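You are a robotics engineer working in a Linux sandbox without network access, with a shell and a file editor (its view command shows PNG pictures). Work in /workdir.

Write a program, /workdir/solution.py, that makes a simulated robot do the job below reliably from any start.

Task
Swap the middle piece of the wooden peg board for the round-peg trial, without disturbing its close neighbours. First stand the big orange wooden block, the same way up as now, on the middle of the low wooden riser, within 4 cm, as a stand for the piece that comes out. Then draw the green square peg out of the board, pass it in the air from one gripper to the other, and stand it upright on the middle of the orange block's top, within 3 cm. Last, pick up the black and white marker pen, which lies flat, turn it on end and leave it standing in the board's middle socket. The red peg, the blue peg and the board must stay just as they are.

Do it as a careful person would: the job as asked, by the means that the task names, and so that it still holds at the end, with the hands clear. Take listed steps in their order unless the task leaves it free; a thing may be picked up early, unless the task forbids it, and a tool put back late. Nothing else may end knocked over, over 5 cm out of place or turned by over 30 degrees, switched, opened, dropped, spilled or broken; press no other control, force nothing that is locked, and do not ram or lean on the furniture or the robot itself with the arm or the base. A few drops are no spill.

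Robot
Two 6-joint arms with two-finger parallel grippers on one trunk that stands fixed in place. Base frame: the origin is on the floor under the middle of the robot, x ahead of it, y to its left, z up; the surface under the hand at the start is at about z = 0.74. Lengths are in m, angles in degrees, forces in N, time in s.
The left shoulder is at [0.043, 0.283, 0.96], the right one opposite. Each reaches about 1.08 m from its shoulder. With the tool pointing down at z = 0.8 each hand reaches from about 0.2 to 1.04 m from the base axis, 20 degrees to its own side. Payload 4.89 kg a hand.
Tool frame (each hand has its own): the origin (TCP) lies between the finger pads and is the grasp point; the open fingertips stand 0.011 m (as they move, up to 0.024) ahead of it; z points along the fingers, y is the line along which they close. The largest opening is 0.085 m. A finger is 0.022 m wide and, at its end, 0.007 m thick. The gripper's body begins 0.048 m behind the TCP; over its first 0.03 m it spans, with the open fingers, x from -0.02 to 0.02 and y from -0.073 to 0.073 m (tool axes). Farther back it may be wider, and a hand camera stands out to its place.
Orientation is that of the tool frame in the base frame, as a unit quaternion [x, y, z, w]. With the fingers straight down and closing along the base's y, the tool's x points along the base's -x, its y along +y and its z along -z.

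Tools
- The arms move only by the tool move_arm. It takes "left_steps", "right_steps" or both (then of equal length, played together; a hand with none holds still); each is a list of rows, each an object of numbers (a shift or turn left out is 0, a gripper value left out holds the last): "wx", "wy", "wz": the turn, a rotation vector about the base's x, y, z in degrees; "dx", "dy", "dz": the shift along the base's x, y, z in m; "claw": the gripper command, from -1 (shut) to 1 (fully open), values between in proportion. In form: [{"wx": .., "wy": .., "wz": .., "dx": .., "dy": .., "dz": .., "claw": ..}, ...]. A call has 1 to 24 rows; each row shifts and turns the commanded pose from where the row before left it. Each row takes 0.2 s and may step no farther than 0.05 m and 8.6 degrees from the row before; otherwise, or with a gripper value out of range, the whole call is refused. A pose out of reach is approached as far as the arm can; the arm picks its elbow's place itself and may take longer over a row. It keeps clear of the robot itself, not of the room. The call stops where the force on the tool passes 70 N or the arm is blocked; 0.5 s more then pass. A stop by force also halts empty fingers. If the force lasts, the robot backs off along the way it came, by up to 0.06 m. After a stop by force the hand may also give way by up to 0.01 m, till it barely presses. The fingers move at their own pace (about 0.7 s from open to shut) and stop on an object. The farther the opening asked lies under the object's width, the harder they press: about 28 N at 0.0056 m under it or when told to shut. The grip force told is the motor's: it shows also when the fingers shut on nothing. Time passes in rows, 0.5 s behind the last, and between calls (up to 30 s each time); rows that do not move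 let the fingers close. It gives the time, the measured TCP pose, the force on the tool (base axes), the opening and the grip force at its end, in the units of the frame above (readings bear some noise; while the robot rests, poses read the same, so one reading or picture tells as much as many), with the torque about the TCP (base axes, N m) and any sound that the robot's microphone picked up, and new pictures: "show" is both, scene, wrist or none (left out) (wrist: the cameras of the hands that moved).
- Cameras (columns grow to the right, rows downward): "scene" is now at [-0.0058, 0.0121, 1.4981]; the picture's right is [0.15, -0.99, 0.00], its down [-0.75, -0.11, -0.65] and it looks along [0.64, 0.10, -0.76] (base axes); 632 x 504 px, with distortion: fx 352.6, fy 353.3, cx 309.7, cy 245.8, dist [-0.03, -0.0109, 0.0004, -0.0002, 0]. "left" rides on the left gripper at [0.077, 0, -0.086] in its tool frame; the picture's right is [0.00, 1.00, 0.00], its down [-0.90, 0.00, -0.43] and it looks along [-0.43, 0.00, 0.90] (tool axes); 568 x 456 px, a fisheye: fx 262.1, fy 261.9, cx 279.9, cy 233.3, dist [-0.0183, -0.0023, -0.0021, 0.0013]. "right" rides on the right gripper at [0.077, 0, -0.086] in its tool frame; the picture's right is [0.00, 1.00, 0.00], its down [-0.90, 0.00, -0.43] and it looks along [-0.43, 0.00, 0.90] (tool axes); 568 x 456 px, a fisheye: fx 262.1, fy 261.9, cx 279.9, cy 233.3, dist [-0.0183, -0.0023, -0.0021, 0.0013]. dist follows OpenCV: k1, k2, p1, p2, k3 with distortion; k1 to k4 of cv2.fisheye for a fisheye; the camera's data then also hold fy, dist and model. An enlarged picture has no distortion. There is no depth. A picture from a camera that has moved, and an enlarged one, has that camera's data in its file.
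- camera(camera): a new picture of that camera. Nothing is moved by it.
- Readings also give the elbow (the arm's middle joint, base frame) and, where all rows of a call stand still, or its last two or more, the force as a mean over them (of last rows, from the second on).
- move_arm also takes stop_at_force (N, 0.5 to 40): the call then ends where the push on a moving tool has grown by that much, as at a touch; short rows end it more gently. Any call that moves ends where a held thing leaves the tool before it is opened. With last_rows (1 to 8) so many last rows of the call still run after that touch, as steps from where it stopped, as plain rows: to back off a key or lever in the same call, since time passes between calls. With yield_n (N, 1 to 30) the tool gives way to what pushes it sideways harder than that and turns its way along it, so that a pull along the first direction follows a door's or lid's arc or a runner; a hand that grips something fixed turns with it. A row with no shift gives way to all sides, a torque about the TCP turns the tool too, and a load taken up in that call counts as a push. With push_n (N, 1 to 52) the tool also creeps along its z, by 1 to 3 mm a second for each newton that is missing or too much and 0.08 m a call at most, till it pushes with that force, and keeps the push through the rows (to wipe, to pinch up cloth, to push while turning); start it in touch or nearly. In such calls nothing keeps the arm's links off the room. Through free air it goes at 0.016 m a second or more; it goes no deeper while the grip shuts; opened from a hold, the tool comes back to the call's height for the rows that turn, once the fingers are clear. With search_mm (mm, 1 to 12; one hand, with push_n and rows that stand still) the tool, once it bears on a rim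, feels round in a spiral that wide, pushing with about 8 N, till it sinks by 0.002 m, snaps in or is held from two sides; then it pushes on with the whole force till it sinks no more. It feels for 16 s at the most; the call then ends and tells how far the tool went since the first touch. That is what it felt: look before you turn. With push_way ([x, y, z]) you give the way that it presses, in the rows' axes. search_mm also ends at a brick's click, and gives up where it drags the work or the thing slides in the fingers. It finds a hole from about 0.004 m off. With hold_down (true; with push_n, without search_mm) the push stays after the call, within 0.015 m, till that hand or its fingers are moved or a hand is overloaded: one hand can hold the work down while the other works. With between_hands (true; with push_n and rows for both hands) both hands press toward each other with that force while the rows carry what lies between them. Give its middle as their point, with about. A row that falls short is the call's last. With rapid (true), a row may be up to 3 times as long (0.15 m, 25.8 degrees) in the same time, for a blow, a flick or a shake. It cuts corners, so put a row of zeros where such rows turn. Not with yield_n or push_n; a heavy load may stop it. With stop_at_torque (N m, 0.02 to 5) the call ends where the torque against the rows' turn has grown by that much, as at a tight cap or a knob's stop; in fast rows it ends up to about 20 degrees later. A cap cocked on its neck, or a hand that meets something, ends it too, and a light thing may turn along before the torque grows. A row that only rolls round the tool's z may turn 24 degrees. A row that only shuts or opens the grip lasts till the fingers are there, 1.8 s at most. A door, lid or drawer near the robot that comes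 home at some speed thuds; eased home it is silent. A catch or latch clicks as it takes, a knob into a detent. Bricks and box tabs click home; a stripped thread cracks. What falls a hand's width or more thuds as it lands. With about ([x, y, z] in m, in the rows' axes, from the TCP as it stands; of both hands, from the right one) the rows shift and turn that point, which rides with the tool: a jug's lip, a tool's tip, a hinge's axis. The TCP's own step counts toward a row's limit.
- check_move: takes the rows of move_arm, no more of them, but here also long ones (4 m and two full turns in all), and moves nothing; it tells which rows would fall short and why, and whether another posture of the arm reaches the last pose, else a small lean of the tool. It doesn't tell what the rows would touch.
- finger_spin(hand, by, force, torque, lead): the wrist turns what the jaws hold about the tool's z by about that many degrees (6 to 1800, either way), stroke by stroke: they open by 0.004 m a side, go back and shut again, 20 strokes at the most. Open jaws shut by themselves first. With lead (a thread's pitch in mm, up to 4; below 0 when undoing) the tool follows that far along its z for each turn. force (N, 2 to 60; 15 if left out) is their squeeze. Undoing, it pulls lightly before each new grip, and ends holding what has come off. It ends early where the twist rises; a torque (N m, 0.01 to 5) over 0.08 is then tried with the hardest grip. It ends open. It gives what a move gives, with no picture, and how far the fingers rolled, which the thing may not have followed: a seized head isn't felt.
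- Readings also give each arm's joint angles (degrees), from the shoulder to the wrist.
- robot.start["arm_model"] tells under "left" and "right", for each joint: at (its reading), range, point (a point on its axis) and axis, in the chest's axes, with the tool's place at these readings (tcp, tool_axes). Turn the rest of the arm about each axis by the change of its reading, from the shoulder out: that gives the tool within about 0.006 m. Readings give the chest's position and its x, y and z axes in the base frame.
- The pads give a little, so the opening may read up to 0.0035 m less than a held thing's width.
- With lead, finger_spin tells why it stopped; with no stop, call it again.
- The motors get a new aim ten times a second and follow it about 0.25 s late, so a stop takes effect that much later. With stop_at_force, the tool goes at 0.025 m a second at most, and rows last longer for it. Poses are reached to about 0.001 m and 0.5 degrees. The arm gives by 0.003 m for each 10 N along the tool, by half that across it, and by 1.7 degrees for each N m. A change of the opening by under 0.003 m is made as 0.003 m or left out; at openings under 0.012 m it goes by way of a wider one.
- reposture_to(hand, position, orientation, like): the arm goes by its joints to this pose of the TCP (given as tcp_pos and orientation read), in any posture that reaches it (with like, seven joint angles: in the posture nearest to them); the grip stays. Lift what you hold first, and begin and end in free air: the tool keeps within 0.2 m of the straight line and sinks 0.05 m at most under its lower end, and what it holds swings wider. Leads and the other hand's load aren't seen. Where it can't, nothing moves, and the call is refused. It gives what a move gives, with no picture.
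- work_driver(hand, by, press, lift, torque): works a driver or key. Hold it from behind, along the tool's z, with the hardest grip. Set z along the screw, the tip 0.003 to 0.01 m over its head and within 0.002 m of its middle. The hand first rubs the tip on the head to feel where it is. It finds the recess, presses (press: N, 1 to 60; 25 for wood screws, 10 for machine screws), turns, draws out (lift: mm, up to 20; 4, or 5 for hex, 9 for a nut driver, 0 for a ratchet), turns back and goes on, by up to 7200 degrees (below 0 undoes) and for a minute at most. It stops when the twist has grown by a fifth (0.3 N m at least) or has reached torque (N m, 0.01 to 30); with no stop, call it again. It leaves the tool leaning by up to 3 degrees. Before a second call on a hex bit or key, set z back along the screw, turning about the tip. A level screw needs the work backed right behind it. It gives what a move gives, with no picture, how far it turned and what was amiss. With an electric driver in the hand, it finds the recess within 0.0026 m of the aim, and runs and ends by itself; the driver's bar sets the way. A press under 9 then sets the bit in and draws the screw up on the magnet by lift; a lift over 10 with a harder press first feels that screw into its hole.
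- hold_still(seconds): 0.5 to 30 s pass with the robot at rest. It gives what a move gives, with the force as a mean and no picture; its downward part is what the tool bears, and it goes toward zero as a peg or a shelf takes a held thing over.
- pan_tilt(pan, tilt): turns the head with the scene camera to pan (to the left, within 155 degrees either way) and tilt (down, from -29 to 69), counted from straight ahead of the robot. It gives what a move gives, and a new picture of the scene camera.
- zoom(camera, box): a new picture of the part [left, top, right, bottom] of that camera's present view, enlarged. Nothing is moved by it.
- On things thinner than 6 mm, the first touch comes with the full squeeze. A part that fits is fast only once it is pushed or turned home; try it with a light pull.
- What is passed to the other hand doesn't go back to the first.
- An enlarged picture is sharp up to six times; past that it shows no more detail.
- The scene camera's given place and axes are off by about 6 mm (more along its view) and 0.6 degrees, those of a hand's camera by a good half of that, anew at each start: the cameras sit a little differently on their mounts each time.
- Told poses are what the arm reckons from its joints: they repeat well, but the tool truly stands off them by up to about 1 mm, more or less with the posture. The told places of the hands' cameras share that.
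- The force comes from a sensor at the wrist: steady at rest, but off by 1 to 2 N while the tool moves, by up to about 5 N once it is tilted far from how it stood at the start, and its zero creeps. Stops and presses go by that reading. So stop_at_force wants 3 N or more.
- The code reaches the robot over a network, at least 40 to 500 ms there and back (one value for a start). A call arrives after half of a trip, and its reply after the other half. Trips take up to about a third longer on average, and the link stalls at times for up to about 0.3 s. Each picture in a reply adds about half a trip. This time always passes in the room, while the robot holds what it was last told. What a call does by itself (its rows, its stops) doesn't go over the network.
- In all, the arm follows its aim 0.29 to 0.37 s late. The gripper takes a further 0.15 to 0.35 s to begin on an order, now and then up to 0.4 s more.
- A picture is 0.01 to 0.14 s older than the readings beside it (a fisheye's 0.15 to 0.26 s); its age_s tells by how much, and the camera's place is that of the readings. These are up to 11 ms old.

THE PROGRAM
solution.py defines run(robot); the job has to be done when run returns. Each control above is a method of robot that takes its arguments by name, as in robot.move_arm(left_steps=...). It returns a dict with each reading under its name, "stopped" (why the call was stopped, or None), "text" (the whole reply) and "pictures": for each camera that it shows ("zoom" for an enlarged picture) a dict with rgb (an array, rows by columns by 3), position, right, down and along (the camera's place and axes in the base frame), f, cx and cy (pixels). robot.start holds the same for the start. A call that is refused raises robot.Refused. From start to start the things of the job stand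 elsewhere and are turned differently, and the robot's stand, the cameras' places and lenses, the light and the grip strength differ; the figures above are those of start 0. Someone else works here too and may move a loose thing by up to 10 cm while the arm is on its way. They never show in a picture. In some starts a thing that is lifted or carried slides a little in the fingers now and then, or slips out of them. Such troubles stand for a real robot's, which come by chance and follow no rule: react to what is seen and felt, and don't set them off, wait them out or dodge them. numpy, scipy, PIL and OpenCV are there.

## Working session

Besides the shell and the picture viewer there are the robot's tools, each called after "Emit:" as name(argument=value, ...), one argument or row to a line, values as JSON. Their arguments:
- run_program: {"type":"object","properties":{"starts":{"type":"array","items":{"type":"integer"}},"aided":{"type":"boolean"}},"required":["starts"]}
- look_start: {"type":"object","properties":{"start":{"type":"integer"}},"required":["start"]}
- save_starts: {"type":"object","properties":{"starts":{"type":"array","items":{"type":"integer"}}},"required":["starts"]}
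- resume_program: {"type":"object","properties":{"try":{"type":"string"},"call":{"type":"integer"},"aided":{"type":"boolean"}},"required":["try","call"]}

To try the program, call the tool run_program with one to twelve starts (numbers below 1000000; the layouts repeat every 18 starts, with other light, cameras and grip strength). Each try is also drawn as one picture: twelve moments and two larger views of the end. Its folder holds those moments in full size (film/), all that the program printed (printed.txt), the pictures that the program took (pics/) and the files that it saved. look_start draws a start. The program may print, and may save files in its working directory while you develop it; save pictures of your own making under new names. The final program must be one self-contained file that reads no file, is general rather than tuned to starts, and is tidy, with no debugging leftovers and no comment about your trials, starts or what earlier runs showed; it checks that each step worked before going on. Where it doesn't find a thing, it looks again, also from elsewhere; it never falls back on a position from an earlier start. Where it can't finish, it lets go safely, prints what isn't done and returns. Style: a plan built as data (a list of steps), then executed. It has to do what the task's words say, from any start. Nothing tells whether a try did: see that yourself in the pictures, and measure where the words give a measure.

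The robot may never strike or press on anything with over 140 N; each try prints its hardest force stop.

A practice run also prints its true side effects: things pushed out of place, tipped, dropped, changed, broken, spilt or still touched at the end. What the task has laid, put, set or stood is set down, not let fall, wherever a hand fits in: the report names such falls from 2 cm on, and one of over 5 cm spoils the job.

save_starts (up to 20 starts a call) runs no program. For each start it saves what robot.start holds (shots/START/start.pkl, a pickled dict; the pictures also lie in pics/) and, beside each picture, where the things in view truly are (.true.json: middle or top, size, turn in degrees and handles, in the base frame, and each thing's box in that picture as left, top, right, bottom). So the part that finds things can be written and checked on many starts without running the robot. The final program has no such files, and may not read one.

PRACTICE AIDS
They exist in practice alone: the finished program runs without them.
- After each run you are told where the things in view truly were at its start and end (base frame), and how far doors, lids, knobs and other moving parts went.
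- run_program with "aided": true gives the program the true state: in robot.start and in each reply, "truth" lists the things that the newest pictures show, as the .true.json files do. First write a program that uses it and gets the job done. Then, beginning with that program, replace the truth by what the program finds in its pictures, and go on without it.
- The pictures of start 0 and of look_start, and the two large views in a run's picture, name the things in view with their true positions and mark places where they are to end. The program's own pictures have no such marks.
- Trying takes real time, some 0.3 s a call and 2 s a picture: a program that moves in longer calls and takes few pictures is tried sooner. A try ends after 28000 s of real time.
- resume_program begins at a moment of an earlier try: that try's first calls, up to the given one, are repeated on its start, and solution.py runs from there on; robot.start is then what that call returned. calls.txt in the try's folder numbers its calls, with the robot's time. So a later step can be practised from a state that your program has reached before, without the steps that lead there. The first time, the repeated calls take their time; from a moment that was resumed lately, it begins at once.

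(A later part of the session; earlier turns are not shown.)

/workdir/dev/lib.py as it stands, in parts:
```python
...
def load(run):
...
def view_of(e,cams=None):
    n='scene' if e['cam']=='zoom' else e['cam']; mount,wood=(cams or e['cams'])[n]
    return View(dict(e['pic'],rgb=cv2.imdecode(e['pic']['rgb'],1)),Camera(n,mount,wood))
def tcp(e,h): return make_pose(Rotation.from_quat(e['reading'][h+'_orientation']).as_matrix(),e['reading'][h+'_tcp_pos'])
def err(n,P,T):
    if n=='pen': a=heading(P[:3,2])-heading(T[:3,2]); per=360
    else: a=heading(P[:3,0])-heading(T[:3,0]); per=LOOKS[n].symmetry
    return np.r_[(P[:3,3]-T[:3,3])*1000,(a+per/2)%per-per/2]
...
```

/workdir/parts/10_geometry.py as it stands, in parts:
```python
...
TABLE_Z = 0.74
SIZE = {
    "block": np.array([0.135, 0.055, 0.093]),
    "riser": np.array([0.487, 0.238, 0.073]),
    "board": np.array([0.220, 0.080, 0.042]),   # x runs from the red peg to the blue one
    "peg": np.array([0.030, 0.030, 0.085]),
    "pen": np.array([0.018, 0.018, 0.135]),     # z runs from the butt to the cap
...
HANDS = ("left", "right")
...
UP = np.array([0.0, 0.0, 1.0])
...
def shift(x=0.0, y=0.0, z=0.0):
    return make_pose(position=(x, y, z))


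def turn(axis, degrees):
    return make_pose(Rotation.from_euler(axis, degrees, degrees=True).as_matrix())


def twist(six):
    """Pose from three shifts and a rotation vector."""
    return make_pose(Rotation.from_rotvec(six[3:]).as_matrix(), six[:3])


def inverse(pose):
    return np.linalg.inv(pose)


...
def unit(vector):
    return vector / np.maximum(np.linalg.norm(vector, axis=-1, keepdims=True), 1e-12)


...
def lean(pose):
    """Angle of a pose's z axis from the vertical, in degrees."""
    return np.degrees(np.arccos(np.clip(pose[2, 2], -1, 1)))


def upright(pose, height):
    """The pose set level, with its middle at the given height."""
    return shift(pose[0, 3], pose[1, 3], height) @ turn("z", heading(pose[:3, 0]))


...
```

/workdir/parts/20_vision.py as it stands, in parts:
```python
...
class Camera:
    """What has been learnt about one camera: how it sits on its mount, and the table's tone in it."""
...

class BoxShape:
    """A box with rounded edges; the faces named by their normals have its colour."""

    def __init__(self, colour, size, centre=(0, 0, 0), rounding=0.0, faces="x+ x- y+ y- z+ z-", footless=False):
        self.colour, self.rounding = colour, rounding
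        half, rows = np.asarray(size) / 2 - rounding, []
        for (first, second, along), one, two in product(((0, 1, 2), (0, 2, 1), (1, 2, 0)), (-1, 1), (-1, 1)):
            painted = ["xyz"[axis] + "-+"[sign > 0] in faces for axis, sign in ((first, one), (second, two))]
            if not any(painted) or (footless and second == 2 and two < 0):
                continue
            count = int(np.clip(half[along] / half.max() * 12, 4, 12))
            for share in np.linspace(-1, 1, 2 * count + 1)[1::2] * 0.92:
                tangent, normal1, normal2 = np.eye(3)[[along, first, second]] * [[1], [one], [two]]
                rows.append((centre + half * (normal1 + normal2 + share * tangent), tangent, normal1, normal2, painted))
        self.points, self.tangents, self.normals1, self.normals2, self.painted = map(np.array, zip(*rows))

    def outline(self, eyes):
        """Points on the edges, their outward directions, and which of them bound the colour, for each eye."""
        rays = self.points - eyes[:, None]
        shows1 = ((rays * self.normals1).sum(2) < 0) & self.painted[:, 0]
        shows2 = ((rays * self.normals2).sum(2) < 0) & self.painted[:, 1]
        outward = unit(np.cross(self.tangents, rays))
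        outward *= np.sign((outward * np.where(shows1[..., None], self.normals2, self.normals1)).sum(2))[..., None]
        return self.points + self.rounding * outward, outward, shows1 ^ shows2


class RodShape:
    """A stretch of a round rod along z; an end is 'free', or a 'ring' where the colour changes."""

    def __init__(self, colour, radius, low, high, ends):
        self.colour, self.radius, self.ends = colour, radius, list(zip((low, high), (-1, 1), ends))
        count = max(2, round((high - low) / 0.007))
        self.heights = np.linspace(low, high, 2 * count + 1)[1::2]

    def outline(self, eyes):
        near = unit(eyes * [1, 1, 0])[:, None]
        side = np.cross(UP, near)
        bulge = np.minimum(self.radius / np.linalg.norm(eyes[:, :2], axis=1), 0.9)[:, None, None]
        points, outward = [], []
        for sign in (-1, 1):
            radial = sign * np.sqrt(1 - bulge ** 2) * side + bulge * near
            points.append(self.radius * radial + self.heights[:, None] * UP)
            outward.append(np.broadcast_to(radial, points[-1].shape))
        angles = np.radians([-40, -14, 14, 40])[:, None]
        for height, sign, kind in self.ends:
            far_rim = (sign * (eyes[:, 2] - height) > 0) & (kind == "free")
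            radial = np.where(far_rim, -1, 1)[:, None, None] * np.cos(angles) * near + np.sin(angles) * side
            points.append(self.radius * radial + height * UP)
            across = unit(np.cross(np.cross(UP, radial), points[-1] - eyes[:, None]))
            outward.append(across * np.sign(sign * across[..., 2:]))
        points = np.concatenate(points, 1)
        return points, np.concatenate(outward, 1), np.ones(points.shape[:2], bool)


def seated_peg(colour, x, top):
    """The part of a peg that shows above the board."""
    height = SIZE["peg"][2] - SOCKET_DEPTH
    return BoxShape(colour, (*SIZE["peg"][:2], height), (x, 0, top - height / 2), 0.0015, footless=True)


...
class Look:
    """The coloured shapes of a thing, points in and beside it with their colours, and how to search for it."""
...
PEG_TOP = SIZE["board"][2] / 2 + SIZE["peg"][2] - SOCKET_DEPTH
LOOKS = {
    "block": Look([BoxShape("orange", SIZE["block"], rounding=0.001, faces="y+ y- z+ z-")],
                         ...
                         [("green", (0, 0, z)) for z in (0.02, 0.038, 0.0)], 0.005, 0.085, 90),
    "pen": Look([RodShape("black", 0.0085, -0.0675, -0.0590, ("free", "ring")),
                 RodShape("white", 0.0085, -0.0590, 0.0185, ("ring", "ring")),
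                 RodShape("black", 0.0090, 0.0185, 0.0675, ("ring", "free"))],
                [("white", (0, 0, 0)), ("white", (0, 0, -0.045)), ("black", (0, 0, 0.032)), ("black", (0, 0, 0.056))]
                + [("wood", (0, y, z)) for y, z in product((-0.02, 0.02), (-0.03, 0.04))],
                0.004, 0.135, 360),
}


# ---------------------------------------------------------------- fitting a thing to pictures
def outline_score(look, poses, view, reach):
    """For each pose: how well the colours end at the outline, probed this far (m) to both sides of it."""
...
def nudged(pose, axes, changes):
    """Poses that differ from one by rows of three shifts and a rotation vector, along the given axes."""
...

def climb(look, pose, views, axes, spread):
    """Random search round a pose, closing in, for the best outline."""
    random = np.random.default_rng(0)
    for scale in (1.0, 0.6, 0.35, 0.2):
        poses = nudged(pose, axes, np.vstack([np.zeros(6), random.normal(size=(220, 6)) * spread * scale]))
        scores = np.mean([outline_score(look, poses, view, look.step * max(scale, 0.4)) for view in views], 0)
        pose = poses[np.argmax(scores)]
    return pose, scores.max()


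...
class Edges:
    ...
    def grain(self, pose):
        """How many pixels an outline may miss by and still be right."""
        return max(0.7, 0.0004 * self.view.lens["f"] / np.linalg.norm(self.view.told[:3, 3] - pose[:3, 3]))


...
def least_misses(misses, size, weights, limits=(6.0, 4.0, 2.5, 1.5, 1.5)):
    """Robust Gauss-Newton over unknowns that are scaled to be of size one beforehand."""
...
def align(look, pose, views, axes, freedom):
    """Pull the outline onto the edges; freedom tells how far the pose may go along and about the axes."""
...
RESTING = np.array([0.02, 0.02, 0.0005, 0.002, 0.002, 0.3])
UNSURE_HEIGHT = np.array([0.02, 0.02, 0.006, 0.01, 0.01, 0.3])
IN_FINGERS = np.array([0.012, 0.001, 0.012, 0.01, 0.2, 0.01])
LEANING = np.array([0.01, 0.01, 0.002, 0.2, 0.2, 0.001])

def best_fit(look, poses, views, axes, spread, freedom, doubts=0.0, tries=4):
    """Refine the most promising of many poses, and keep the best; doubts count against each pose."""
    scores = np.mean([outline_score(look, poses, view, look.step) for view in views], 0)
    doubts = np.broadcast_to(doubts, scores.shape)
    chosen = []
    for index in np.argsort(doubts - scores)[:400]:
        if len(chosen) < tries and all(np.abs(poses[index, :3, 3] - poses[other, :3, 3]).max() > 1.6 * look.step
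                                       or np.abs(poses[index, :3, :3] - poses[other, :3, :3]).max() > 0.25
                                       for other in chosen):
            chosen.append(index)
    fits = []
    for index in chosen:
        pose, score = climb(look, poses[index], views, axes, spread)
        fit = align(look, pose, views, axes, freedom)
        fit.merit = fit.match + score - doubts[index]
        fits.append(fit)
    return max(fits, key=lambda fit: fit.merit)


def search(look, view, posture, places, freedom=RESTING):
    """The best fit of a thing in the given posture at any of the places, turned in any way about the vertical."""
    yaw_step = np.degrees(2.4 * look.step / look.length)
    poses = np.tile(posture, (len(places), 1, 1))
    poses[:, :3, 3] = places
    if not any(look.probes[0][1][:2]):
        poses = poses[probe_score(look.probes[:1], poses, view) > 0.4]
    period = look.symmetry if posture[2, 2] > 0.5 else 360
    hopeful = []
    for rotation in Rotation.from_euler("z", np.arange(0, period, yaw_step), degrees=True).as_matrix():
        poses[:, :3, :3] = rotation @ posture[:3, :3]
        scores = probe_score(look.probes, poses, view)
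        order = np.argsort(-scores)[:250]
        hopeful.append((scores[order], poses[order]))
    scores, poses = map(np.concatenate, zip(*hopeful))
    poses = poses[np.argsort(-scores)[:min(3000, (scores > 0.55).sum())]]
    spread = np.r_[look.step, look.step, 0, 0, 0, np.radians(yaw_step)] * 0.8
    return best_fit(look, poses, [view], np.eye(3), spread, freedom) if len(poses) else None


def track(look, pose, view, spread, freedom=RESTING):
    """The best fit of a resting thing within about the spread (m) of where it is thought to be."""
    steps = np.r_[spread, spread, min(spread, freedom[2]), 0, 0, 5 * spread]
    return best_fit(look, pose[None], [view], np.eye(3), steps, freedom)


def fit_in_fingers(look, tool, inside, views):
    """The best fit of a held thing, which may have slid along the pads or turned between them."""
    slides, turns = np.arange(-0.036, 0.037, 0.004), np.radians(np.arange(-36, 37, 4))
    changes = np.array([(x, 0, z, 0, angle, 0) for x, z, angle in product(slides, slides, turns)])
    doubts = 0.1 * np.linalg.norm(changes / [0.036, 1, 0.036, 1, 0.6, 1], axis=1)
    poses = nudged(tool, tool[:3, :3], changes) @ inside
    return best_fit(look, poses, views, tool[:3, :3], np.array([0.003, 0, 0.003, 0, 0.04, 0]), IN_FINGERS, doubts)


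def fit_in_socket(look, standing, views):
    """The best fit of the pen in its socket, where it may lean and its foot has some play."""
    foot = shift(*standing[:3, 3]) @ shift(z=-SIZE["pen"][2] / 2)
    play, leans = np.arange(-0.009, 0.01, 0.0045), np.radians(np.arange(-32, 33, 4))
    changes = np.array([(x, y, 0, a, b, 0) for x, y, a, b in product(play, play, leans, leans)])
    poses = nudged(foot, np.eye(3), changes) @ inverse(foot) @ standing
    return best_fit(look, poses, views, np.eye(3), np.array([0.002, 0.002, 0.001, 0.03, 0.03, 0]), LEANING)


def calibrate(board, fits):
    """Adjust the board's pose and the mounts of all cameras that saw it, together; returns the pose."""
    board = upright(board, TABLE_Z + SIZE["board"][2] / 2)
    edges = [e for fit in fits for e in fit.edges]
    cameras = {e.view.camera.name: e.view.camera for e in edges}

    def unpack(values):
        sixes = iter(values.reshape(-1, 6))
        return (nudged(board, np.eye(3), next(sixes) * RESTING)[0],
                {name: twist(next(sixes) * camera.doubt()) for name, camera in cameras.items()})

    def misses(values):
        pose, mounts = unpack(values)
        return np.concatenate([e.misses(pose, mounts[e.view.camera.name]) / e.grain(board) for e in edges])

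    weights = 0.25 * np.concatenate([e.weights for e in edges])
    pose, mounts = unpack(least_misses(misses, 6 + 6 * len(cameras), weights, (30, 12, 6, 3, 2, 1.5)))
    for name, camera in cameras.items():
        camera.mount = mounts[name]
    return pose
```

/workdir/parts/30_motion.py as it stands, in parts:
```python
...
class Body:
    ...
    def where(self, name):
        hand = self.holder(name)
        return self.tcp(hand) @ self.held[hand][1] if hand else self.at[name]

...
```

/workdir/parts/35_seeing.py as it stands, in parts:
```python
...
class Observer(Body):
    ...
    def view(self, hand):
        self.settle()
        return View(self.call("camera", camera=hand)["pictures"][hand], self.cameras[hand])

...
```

View /workdir/dev/sheet.png

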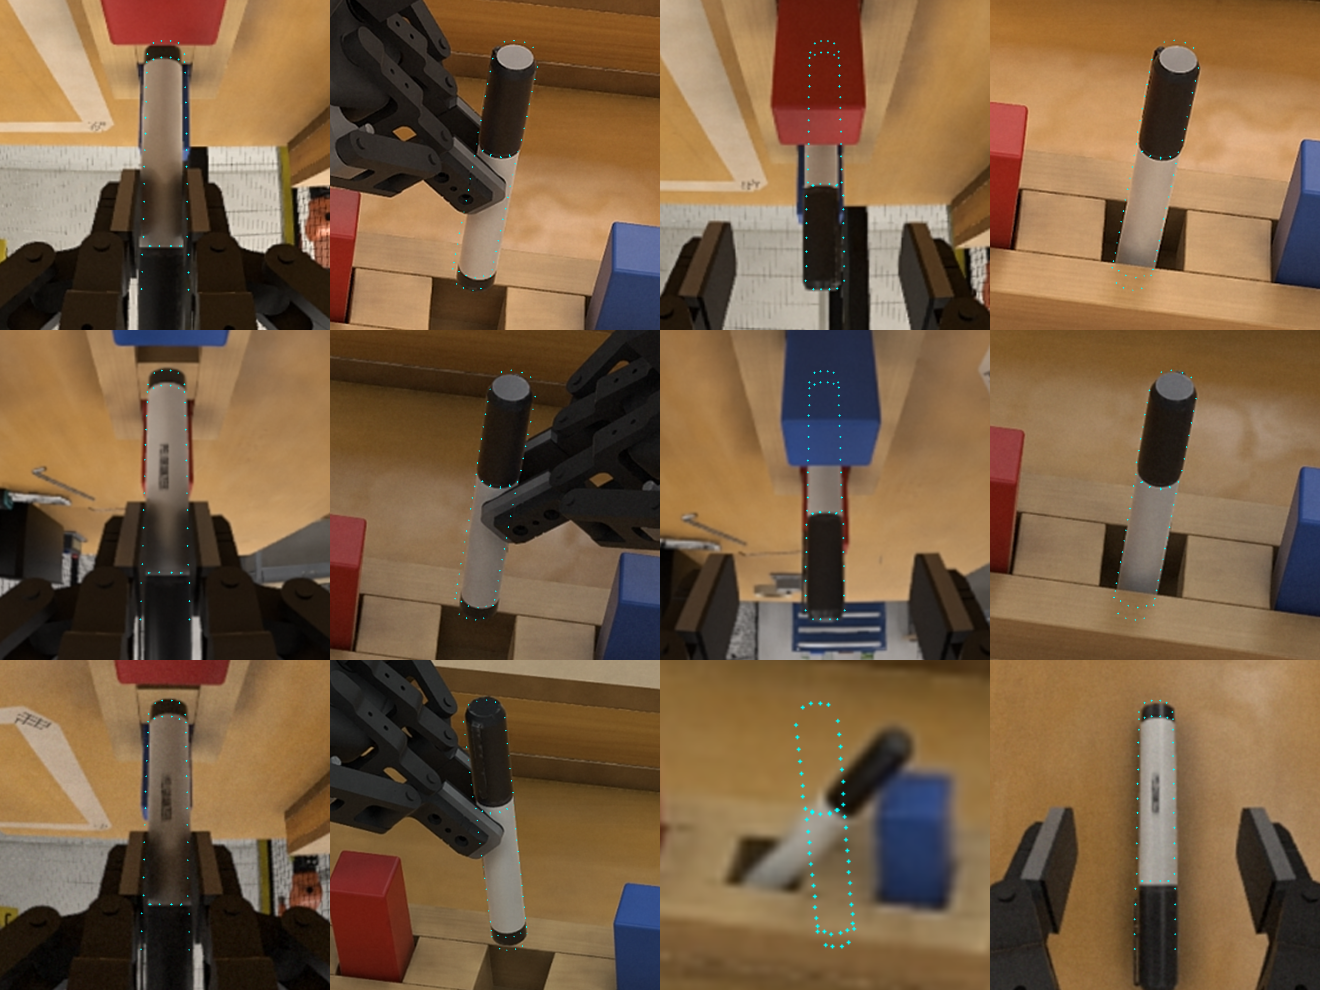

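```bash
cd /workdir && python3 - <<'EOF'
p='parts/20_vision.py'; s=open(p).read()
s=s.replace('''        rays = self.points - eyes[:, None]
        shows1 = ((rays * self.normals1).sum(2) < 0) & self.painted[:, 0]
        shows2 = ((rays * self.normals2).sum(2) < 0) & self.painted[:, 1]
        outward = unit(np.cross(self.tangents, rays))
        outward *= np.sign((outward * np.where(shows1[..., None], self.normals2, self.normals1)).sum(2))[..., None]
        return self.points + self.rounding * outward, outward, shows1 ^ shows2
''','''        rays = unit(self.points - eyes[:, None])
        facing = -np.stack([(rays * self.normals1).sum(2), (rays * self.normals2).sum(2)], 2)
        shows = (facing > 0) & self.painted
        mirrors = (shows & (facing < GRAZING)).any(2)
        outward = unit(np.cross(self.tangents, rays))
        outward *= np.sign((outward * np.where(shows[..., :1], self.normals2, self.normals1)).sum(2))[..., None]
        return self.points + self.rounding * outward, outward, (shows[..., 0] ^ shows[..., 1]) & ~mirrors
''')
s=s.replace('''class BoxShape:''','''GRAZING = 0.25      # a face that is seen flatter than this mirrors its surroundings


class BoxShape:''')
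a=s.index('class RodShape'); b=s.index('def seated_peg')
s=s[:a]+'''class RodShape:
    """A stretch of a round rod along z; an end is 'free', a 'ring' where the colour changes, or None if hidden."""

    def __init__(self, colour, radius, low, high, ends):
        self.colour, self.radius = colour, radius
        self.ends = [end for end in zip((low, high), (-1, 1), ends) if end[2]]
        count = max(2, round((high - low) / 0.007))
        self.heights = np.linspace(low, high, 2 * count + 1)[1::2]

    def outline(self, eyes):
        near = unit(eyes * [1, 1, 0])[:, None]
        side = np.cross(UP, near)
        bulge = np.minimum(self.radius / np.linalg.norm(eyes[:, :2], axis=1), 0.9)[:, None, None]
        points, outward, bounds = [], [], [np.ones((len(eyes), 2 * len(self.heights)), bool)]
        for sign in (-1, 1):
            radial = sign * np.sqrt(1 - bulge ** 2) * side + bulge * near
            points.append(self.radius * radial + self.heights[:, None] * UP)
            outward.append(np.broadcast_to(radial, points[-1].shape))
        angles = np.radians([-40, -14, 14, 40])[:, None]
        radial = np.cos(angles) * near + np.sin(angles) * side
        for height, sign, kind in self.ends:
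            points.append((self.radius - 0.001 * (kind == "free")) * radial + height * UP)
            rays = unit(points[-1] - eyes[:, None])
            across = unit(np.cross(np.cross(UP, radial), rays))
            outward.append(across * np.sign(sign * across[..., 2:]))
            bounds.append((kind == "ring") | (sign * rays[..., 2] > -0.1))
        return np.concatenate(points, 1), np.concatenate(outward, 1), np.concatenate(bounds, 1)


'''+s[b:]
s=s.replace('''    "pen": Look([RodShape("black", 0.0085, -0.0675, -0.0590, ("free", "ring")),
                 RodShape("white", 0.0085, -0.0590, 0.0185, ("ring", "ring")),
                 RodShape("black", 0.0090, 0.0185, 0.0675, ("ring", "free"))],
''','''    "pen": Look([BUTT, BARREL, CAP],
''')
s=s.replace('''                0.004, 0.135, 360),
}''','''                0.004, 0.135, 360),
    "pen on its butt": Look([RodShape("white", 0.0085, -0.04, 0.0185, (None, "ring")), CAP], [], 0.004, 0.135, 360),
    "pen on its cap": Look([BUTT, BARREL, RodShape("black", 0.009, 0.0185, 0.04, ("ring", None))], [], 0.004, 0.135, 360),
}''')
s=s.replace('''LOOKS = {''','''BUTT = RodShape("black", 0.0085, -0.0675, -0.059, ("free", "ring"))
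BARREL = RodShape("white", 0.0085, -0.059, 0.0185, ("ring", "ring"))
CAP = RodShape("black", 0.009, 0.0185, 0.0675, ("ring", "free"))
LOOKS = {''')
a=s.index('def best_fit'); b=s.index('def search')
s=s[:a]+'''def best_fit(look, poses, views, axes, spread, freedom, doubt=lambda poses: np.zeros(len(poses))):
    """Refine the most promising of many poses, and keep the best; doubt tells what counts against a pose."""
    scores = np.mean([outline_score(look, poses, view, look.step) for view in views], 0) - doubt(poses)
    chosen = []
    for pose in poses[np.argsort(-scores)[:400]]:
        if len(chosen) < 4 and all(np.abs(pose[:3, 3] - other[:3, 3]).max() > 1.6 * look.step
                                   or np.abs(pose[:3, :3] - other[:3, :3]).max() > 0.2 for other in chosen):
            chosen.append(pose)
    fits = [align(look, climb(look, pose, views, axes, spread, doubt), views, axes, freedom) for pose in chosen]
    for fit in fits:
        score = np.mean([outline_score(look, fit.pose[None], view, 0.4 * look.step) for view in views])
        fit.merit = fit.match + score - 2 * doubt(fit.pose[None])[0]
    return max(fits, key=lambda fit: fit.merit)


'''+s[b:]
s=s.replace('''def climb(look, pose, views, axes, spread):''','''def climb(look, pose, views, axes, spread, doubt):''')
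s=s.replace('''        pose = poses[np.argmax(scores)]
    return pose, scores.max()''','''        pose = poses[np.argmax(scores - doubt(poses))]
    return pose''')
a=s.index('def fit_in_fingers')
s=s[:a]+'''def fit_in_fingers(look, tool, inside, views):
    """The best fit of a held thing, which may have slid along the pads or turned between them."""
    def doubt(poses):
        change = inverse(tool) @ poses @ inverse(inside)
        return 0.05 * np.hypot(np.linalg.norm(change[:, :3, 3], axis=1) / 0.012, change[:, 0, 2] / 0.12)

    slides, turns = np.arange(-0.036, 0.037, 0.004), np.radians(np.arange(-36, 37, 4))
    changes = np.array([(x, 0, z, 0, angle, 0) for x, z, angle in product(slides, slides, turns)])
    poses = nudged(tool, tool[:3, :3], changes) @ inside
    return best_fit(look, poses, views, tool[:3, :3], np.array([0.003, 0, 0.003, 0, 0.04, 0]), IN_FINGERS, doubt)


def fit_in_socket(standing, views):
    """The best fit of the pen in its socket, either end down; it may lean, and its foot has some play."""
    foot = shift(*standing[:3, 3]) @ shift(z=-SIZE["pen"][2] / 2)
    play, leans = np.arange(-0.009, 0.01, 0.0045), np.radians(np.arange(-40, 41, 4))
    changes = np.array([(x, y, 0.009 * np.sin(np.hypot(a, b)), a, b, 0)
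                        for x, y, a, b in product(play, play, leans, leans)
                        if np.hypot(a, b) < 0.72 and max(abs(x + 0.03 * b), abs(y - 0.03 * a)) < 0.012])
    poses = nudged(foot, np.eye(3), changes) @ inverse(foot) @ standing
    spread = np.array([0.002, 0.002, 0.001, 0.03, 0.03, 0])
    fits = [best_fit(LOOKS[look], poses @ turn("x", flip), views, np.eye(3), spread, LEANING)
            for look, flip in (("pen on its butt", 0), ("pen on its cap", 180))]
    return max(fits, key=lambda fit: fit.merit)


def calibrate(board, fits):
    """Adjust the board's pose and the mounts of all cameras that saw it, together; returns the pose.

    Each arm stands a little off its told pose, so each camera may see the board a little shifted."""
    board = upright(board, TABLE_Z + SIZE["board"][2] / 2)
    edges = [e for fit in fits for e in fit.edges]
    cameras = {e.view.camera.name: e.view.camera for e in edges}

    def unpack(values):
        pose = nudged(board, np.eye(3), values[:6] * RESTING)[0]
        return pose, {name: (shift(*nine[6:] * 0.001) @ pose, twist(nine[:6] * camera.doubt()))
                      for (name, camera), nine in zip(cameras.items(), values[6:].reshape(-1, 9))}

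    def misses(values):
        seen = unpack(values)[1]
        return np.concatenate([e.misses(*seen[e.view.camera.name]) / e.grain(board) for e in edges])

    weights = 0.25 * np.concatenate([e.weights for e in edges])
    pose, seen = unpack(least_misses(misses, 6 + 9 * len(cameras), weights, (30, 12, 6, 3, 2, 1.5)))
    for name, camera in cameras.items():
        camera.mount = seen[name][1]
    return pose
'''
open(p,'w').write(s)
EOF
cat > dev/t3.py <<'EOF'
# recalibrate offline, then score hover looks and in-hand fits
exec(open('/workdir/dev/lib.py').read())
def recal(L):
    es=[e for e in L if e['tag']=='survey' and e['cam']!='scene']; cams={n:Camera(n,np.eye(4),w) for n,(m,w) in L[-1]['cams'].items()}
    views=[]
    for e in es: v=view_of(e,L[-1]['cams']); v.camera=cams[v.camera.name]; views.append(v)
    board=es[0]['at']['board']
    for spread in (0.009,0.004,0.002):
        fits=[track(LOOKS['board'],board,v,spread,UNSURE_HEIGHT) for v in views]; board=calibrate(board,[f for f in fits if f.match>.5])
    print(' board',err('board',board,es[-1]['T']['board']),[round(float(f.match),2) for f in fits],{n:(c.mount[:3,3]*1000).round(1) for n,c in cams.items()})
    return {n:(c.mount,c.wood) for n,c in cams.items()}
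if __name__=='__main__':
  for run in sys.argv[1:]:
    L=load(run); print(run); cams=recal(L)
    for k,e in enumerate(L):
        if e['tag']=='pick/aim' and e['cam'] in HANDS:
            h=e['cam']; n=min(('block','green','pen'),key=lambda n:np.linalg.norm(e['T'][n][:3,3]-tcp(e,h)[:3,3]))
            look=LOOKS['seated green' if n=='green' and e['T'][n][2,3]>.79 else n]
            f=track(look,e['T'][n],view_of(e,cams),0.003); print(f"  {e['clock']:6.1f} aim {n:6s}{h:6s}",err(n,f.pose,e['T'][n]).round(1),f'{f.match:.2f}')
        if e['tag'].endswith('check_grip') and e['cam']=='zoom':
            j=k-1
            while L[j-1]['tag']==e['tag'] and L[j-1]['cam'] in HANDS: j-=1
            h=L[j]['cam']; n,ins=e['held'][h]; tool=tcp(e,h)
            f=fit_in_fingers(LOOKS[n],tool,ins,[view_of(x,cams) for x in L[j:k+1]])
            l=lean(f.pose); l=abs(90-l) if n=='pen' else min(l,180-l)
            print(f"  {e['clock']:6.1f} held {n:6s}{h:6s}",((f.pose[:3,3]-e['R'][n]['centre'])*1000).round(1),f"lean {l:.1f} true {e['R'][n]['tilt']} m {f.match:.2f}")
EOF
python3 dev/t3.py 007_start8 007_start3 > /tmp/a.txt & python3 dev/t3.py 007_start4 007_start1 > /tmp/b.txt; wait; cat /tmp/a.txt /tmp/b.txt
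```

```text
007_start8
 board [ 0.82  0.42 -0.   -0.09] [0.95, 0.8, 1.0, 0.92, 0.85, 0.98, 0.8] {'scene': array([ 0.2,  2.1, -2.2]), 'left': array([-1.7,  1.4,  3. ]), 'right': array([1.9, 0.7, 2.1])}
   107.8 aim block left   [ 0.8  0.9 -0.3 -0.2] 0.88
   112.9 aim block left   [ 1.   0.7  0.1 -0.2] 0.75
   124.3 held block left   [-3.5 -0.  -3.5] lean 6.1 true 0 m 0.44
   133.3 held block left   [1.9 0.9 0.3] lean 2.1 true 1 m 0.68
   161.8 aim block left   [ 0.3  0.3  0.3 -0.5] 0.98
   167.3 aim block left   [ 0.4  0.7  0.1 -0.5] 0.97
   172.2 aim block left   [-1.1  0.5  0.4  0.4] 0.79
   178.1 aim block left   [-0.4  0.1  0.5  0.2] 0.88
   193.5 aim block left   [ 0.2 -0.5 -1.1 -0.3] 0.75
   198.3 aim block left   [ 0.1 -1.  -0.2 -0.4] 0.69
   209.8 held block left   [1.  0.9 0.5] lean 1.8 true 0 m 0.55
   219.4 held block left   [ 1.3  1.5 -0.4] lean 1.2 true 1 m 0.69
   228.3 held block left   [-0.3  2.4 -2.3] lean 3.3 true 4 m 0.67
   234.6 held block left   [ 0.2  2.7 -1.5] lean 0.8 true 1 m 0.62
   275.6 aim green right  [ 1.5  0.2 -0.1 -0.1] 1.00
   281.5 aim green right  [ 1.5  0.  -0.2 -0.3] 1.00
   286.6 aim green right  [ 1.5  0.2 -0.2 -0.1] 1.00
   297.9 held green right  [ 1.7  0.2 -0.3] lean 0.6 true 0 m 0.75
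   307.4 held green right  [ 7.5  0.7 -1.9] lean 0.8 true 12 m 1.21
   318.1 held green right  [5.5 1.  0.3] lean 2.6 true 12 m 0.88
   339.8 held green left   [-0.3  0.7  2.2] lean 12.2 true 12 m 0.46
   349.4 held green left   [-1.2  1.7 -1.4] lean 6.1 true 6 m 0.58
   355.4 held green left   [-1.9  1.4 -1.3] lean 0.4 true 1 m 0.58
   397.2 aim pen   left   [-1.2  1.4  1.1  0. ] 0.81
   402.1 aim pen   left   [-1.3  1.3  1.   0.1] 0.78
   412.8 held pen   left   [-1.4  2.   4.6] lean 2.4 true 1 m 0.46
   426.6 held pen   left   [1.9 0.1 0.6] lean 87.0 true 87 m 0.61
   431.7 held pen   left   [ 2.7 -0.1  0.1] lean 89.2 true 90 m 0.54
007_start3
 board [ 0.45  0.09  0.03 -0.34] [0.83, 0.76, 0.97, 0.78, 0.76, 0.97, 0.98] {'scene': array([ 2.2, -1.5, -0.5]), 'left': array([3.2, 4.5, 3. ]), 'right': array([2.9, 1.9, 1.8])}
    94.8 aim block left   [ 0.2 -0.3 -0.1  0. ] 1.00
    98.6 aim block left   [ 0.7 -0.3  0.7  0.2] 0.96
   107.6 held block left   [-1.4  1.8  0.3] lean 0.6 true 0 m 0.60
   112.7 held block left   [-1.2  1.4  1. ] lean 0.7 true 0 m 0.55
   120.1 held block left   [-1.   0.2  0.1] lean 0.4 true 0 m 0.46
   152.3 aim green right  [ 0.3 -0.3 -0.1  0.1] 1.00
   156.5 aim green right  [ 0.2 -0.4 -0.  -0.3] 1.00
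   160.6 aim green right  [ 0.2 -0.8 -0.2 -0.4] 0.91
   169.8 held green right  [ 0.5 -0.2  0.7] lean 0.8 true 0 m 0.78
   198.8 aim green right  [-0.3 -0.1 -0.1 -0.8] 1.00
   202.8 aim green right  [-0.2 -0.1 -0.1 -0.7] 1.00
   207.1 aim green right  [-0.3 -0.4  0.1 -0.8] 1.00
   216.3 held green right  [-0.8 -0.1  1.1] lean 0.8 true 0 m 0.76
   240.3 aim green left   [ 0.3  1.  -0.1 -0.4] 1.00
   244.1 aim green left   [ 0.3  1.  -0.1 -0.7] 1.00
   248.3 aim green left   [ 0.1  2.  -0.7 -0.3] 1.00
   257.5 held green left   [-0.   1.  -0.3] lean 0.2 true 0 m 0.87
   263.4 held green left   [ 1.5  1.8 -0.8] lean 0.6 true 0 m 0.82
   272.6 held green left   [0.3 1.3 0.4] lean 0.6 true 0 m 0.82
   290.5 held green right  [ 1.2  1.5 -1.8] lean 0.2 true 0 m 0.62
   301.4 held green right  [ 2.  -0.8 -0.4] lean 0.7 true 2 m 0.52
   305.0 held green right  [ 0.9 -0.8  0.8] lean 0.9 true 2 m 0.56
   340.2 aim pen   left   [ 1.1 -0.7  1.3 -0.3] 0.79
   343.9 aim pen   left   [ 1.  -0.5  0.7 -0.3] 0.81
   347.7 aim pen   left   [ 1.2 -0.3  0.1 -0.3] 0.78
   378.4 aim pen   left   [ 0.6  0.1  0.6 -0.5] 0.81
   382.1 aim pen   left   [ 0.6 -0.2  1.  -0.6] 0.81
   386.0 aim pen   left   [1.3 0.5 0.  0. ] 0.41
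   390.4 aim pen   left   [ 0.7  0.6  0.5 -0.6] 0.47
   412.1 aim pen   left   [ 0.8 -0.2  0.8 -1. ] 0.79
   415.8 aim pen   left   [ 0.7  0.1  0.  -0.9] 0.82
   419.6 aim pen   left   [ 1.  -0.   0.7 -0.8] 0.77
   428.5 held pen   left   [ 1.3 -0.1 -1.8] lean 2.1 true 1 m 0.32
   436.2 held pen   left   [1.7 0.  0.4] lean 87.3 true 87 m 0.63
   439.7 held pen   left   [ 2.   0.2 -0.2] lean 89.9 true 90 m 0.61
007_start4
 board [ 1.52 -0.62  0.05 -0.08] [0.96, 0.91, 1.0, 0.89, 0.78, 0.94, 0.99] {'scene': array([ 0.3, -0.2, -3.7]), 'left': array([-0.1, -0.9, -3. ]), 'right': array([0.1, 3.2, 7.7])}
   113.2 aim block right  [1.6 0.2 0.3 0.1] 1.00
   118.4 aim block right  [ 1.5 -0.   0.4 -0. ] 0.81
   129.8 held block right  [ 0.7  0.9 -0.4] lean 0.6 true 0 m 0.62
   137.4 held block right  [ 0.5 -0.8 -0.1] lean 0.6 true 0 m 0.66
   149.5 held block right  [ 3.6 -2.2  1.9] lean 1.2 true 1 m 0.54
   155.6 held block right  [ 3.5 -2.1  1.8] lean 0.3 true 1 m 0.55
   195.1 aim green right  [ 0.7 -1.2  0.   0.1] 1.00
   200.4 aim green right  [ 0.8 -2.  -0.5 -0.1] 0.99
   212.8 held green right  [ 1.6 -0.9  1. ] lean 0.8 true 0 m 0.82
   221.9 held green right  [ 1.3 -1.3  0.5] lean 1.4 true 1 m 0.78
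   233.6 held green right  [ 1.3 -1.2  0.8] lean 1.4 true 1 m 0.80
   257.1 held green left   [ 1.2 -0.9 -1.8] lean 0.5 true 0 m 0.58
   267.7 held green left   [ 2.3 -1.6  1.7] lean 0.7 true 1 m 0.61
   309.6 aim pen   left   [ 3.4 -1.3 -0.8  0.6] 0.73
   314.8 aim pen   left   [ 3.3 -0.9  0.7  0.5] 0.69
   325.8 held pen   left   [ 2.9 -0.9 -1.6] lean 0.5 true 0 m 0.61
   364.5 aim pen   right  [-0.7 -0.2  1.   0. ] 0.77
   369.5 aim pen   right  [-0.7 -0.1  1.  -0. ] 0.73
   381.0 held pen   right  [-0.3  0.  -0.6] lean 1.4 true 1 m 0.31
   390.5 held pen   right  [-0.6 -0.8  0.2] lean 88.6 true 88 m 0.65
007_start1
 board [-0.24  0.18 -0.17  0.03] [0.98, 0.77, 0.97, 0.9, 0.78, 0.94, 1.0] {'scene': array([ 0.3, -0.7, -4.6]), 'left': array([ 1.1, -1.5, -2.9]), 'right': array([ 0.8,  0.3, -5.2])}
    90.7 aim block right  [-0.2  0.5  0.4  0.1] 1.00
    94.5 aim block right  [-0.2  0.8 -0.9  0.1] 0.81
   103.3 held block right  [0.2 0.6 0. ] lean 1.4 true 0 m 0.55
   108.3 held block right  [-0.9  0.3 -0.3] lean 1.3 true 0 m 0.47
   118.4 held block right  [ 0.7  1.3 -0.3] lean 2.3 true 2 m 0.74
   149.2 aim green left   [-0.4  0.7 -0.1 -0.1] 1.00
   153.0 aim green left   [-0.2  1.2 -0.1 -0.2] 0.94
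   162.5 held green left   [-0.6  0.6  0.1] lean 0.2 true 0 m 0.88
   169.6 held green left   [-0.3  1.2 -0.6] lean 0.8 true 0 m 0.82
   178.1 held green left   [-0.4  0.1 -0.3] lean 0.8 true 0 m 0.85
   195.9 held green right  [-1.3 -0.6 -0.1] lean 0.3 true 0 m 0.65
   206.7 held green right  [ 0.2  1.  -0.7] lean 0.6 true 0 m 0.60
   244.6 aim pen   right  [-0.2 -1.1  0.3 -0.2] 0.83
   248.2 aim pen   right  [-11.9   1.2  -0.5   1.6] 0.14
   252.4 aim pen   right  [-1.5  1.3 -0.3 17.1] 0.27
   272.2 aim pen   left   [ 0.7  2.  -0.4 -1.6] 0.33
   275.8 aim pen   left   [ 0.9  1.8 -0.5 -3.6] 0.26
   284.4 held pen   left   [-0.8  1.  -3.9] lean 2.4 true 125 m 0.37
   291.9 held pen   left   [-1.3 -0.5  0.3] lean 88.8 true 89 m 0.67
```

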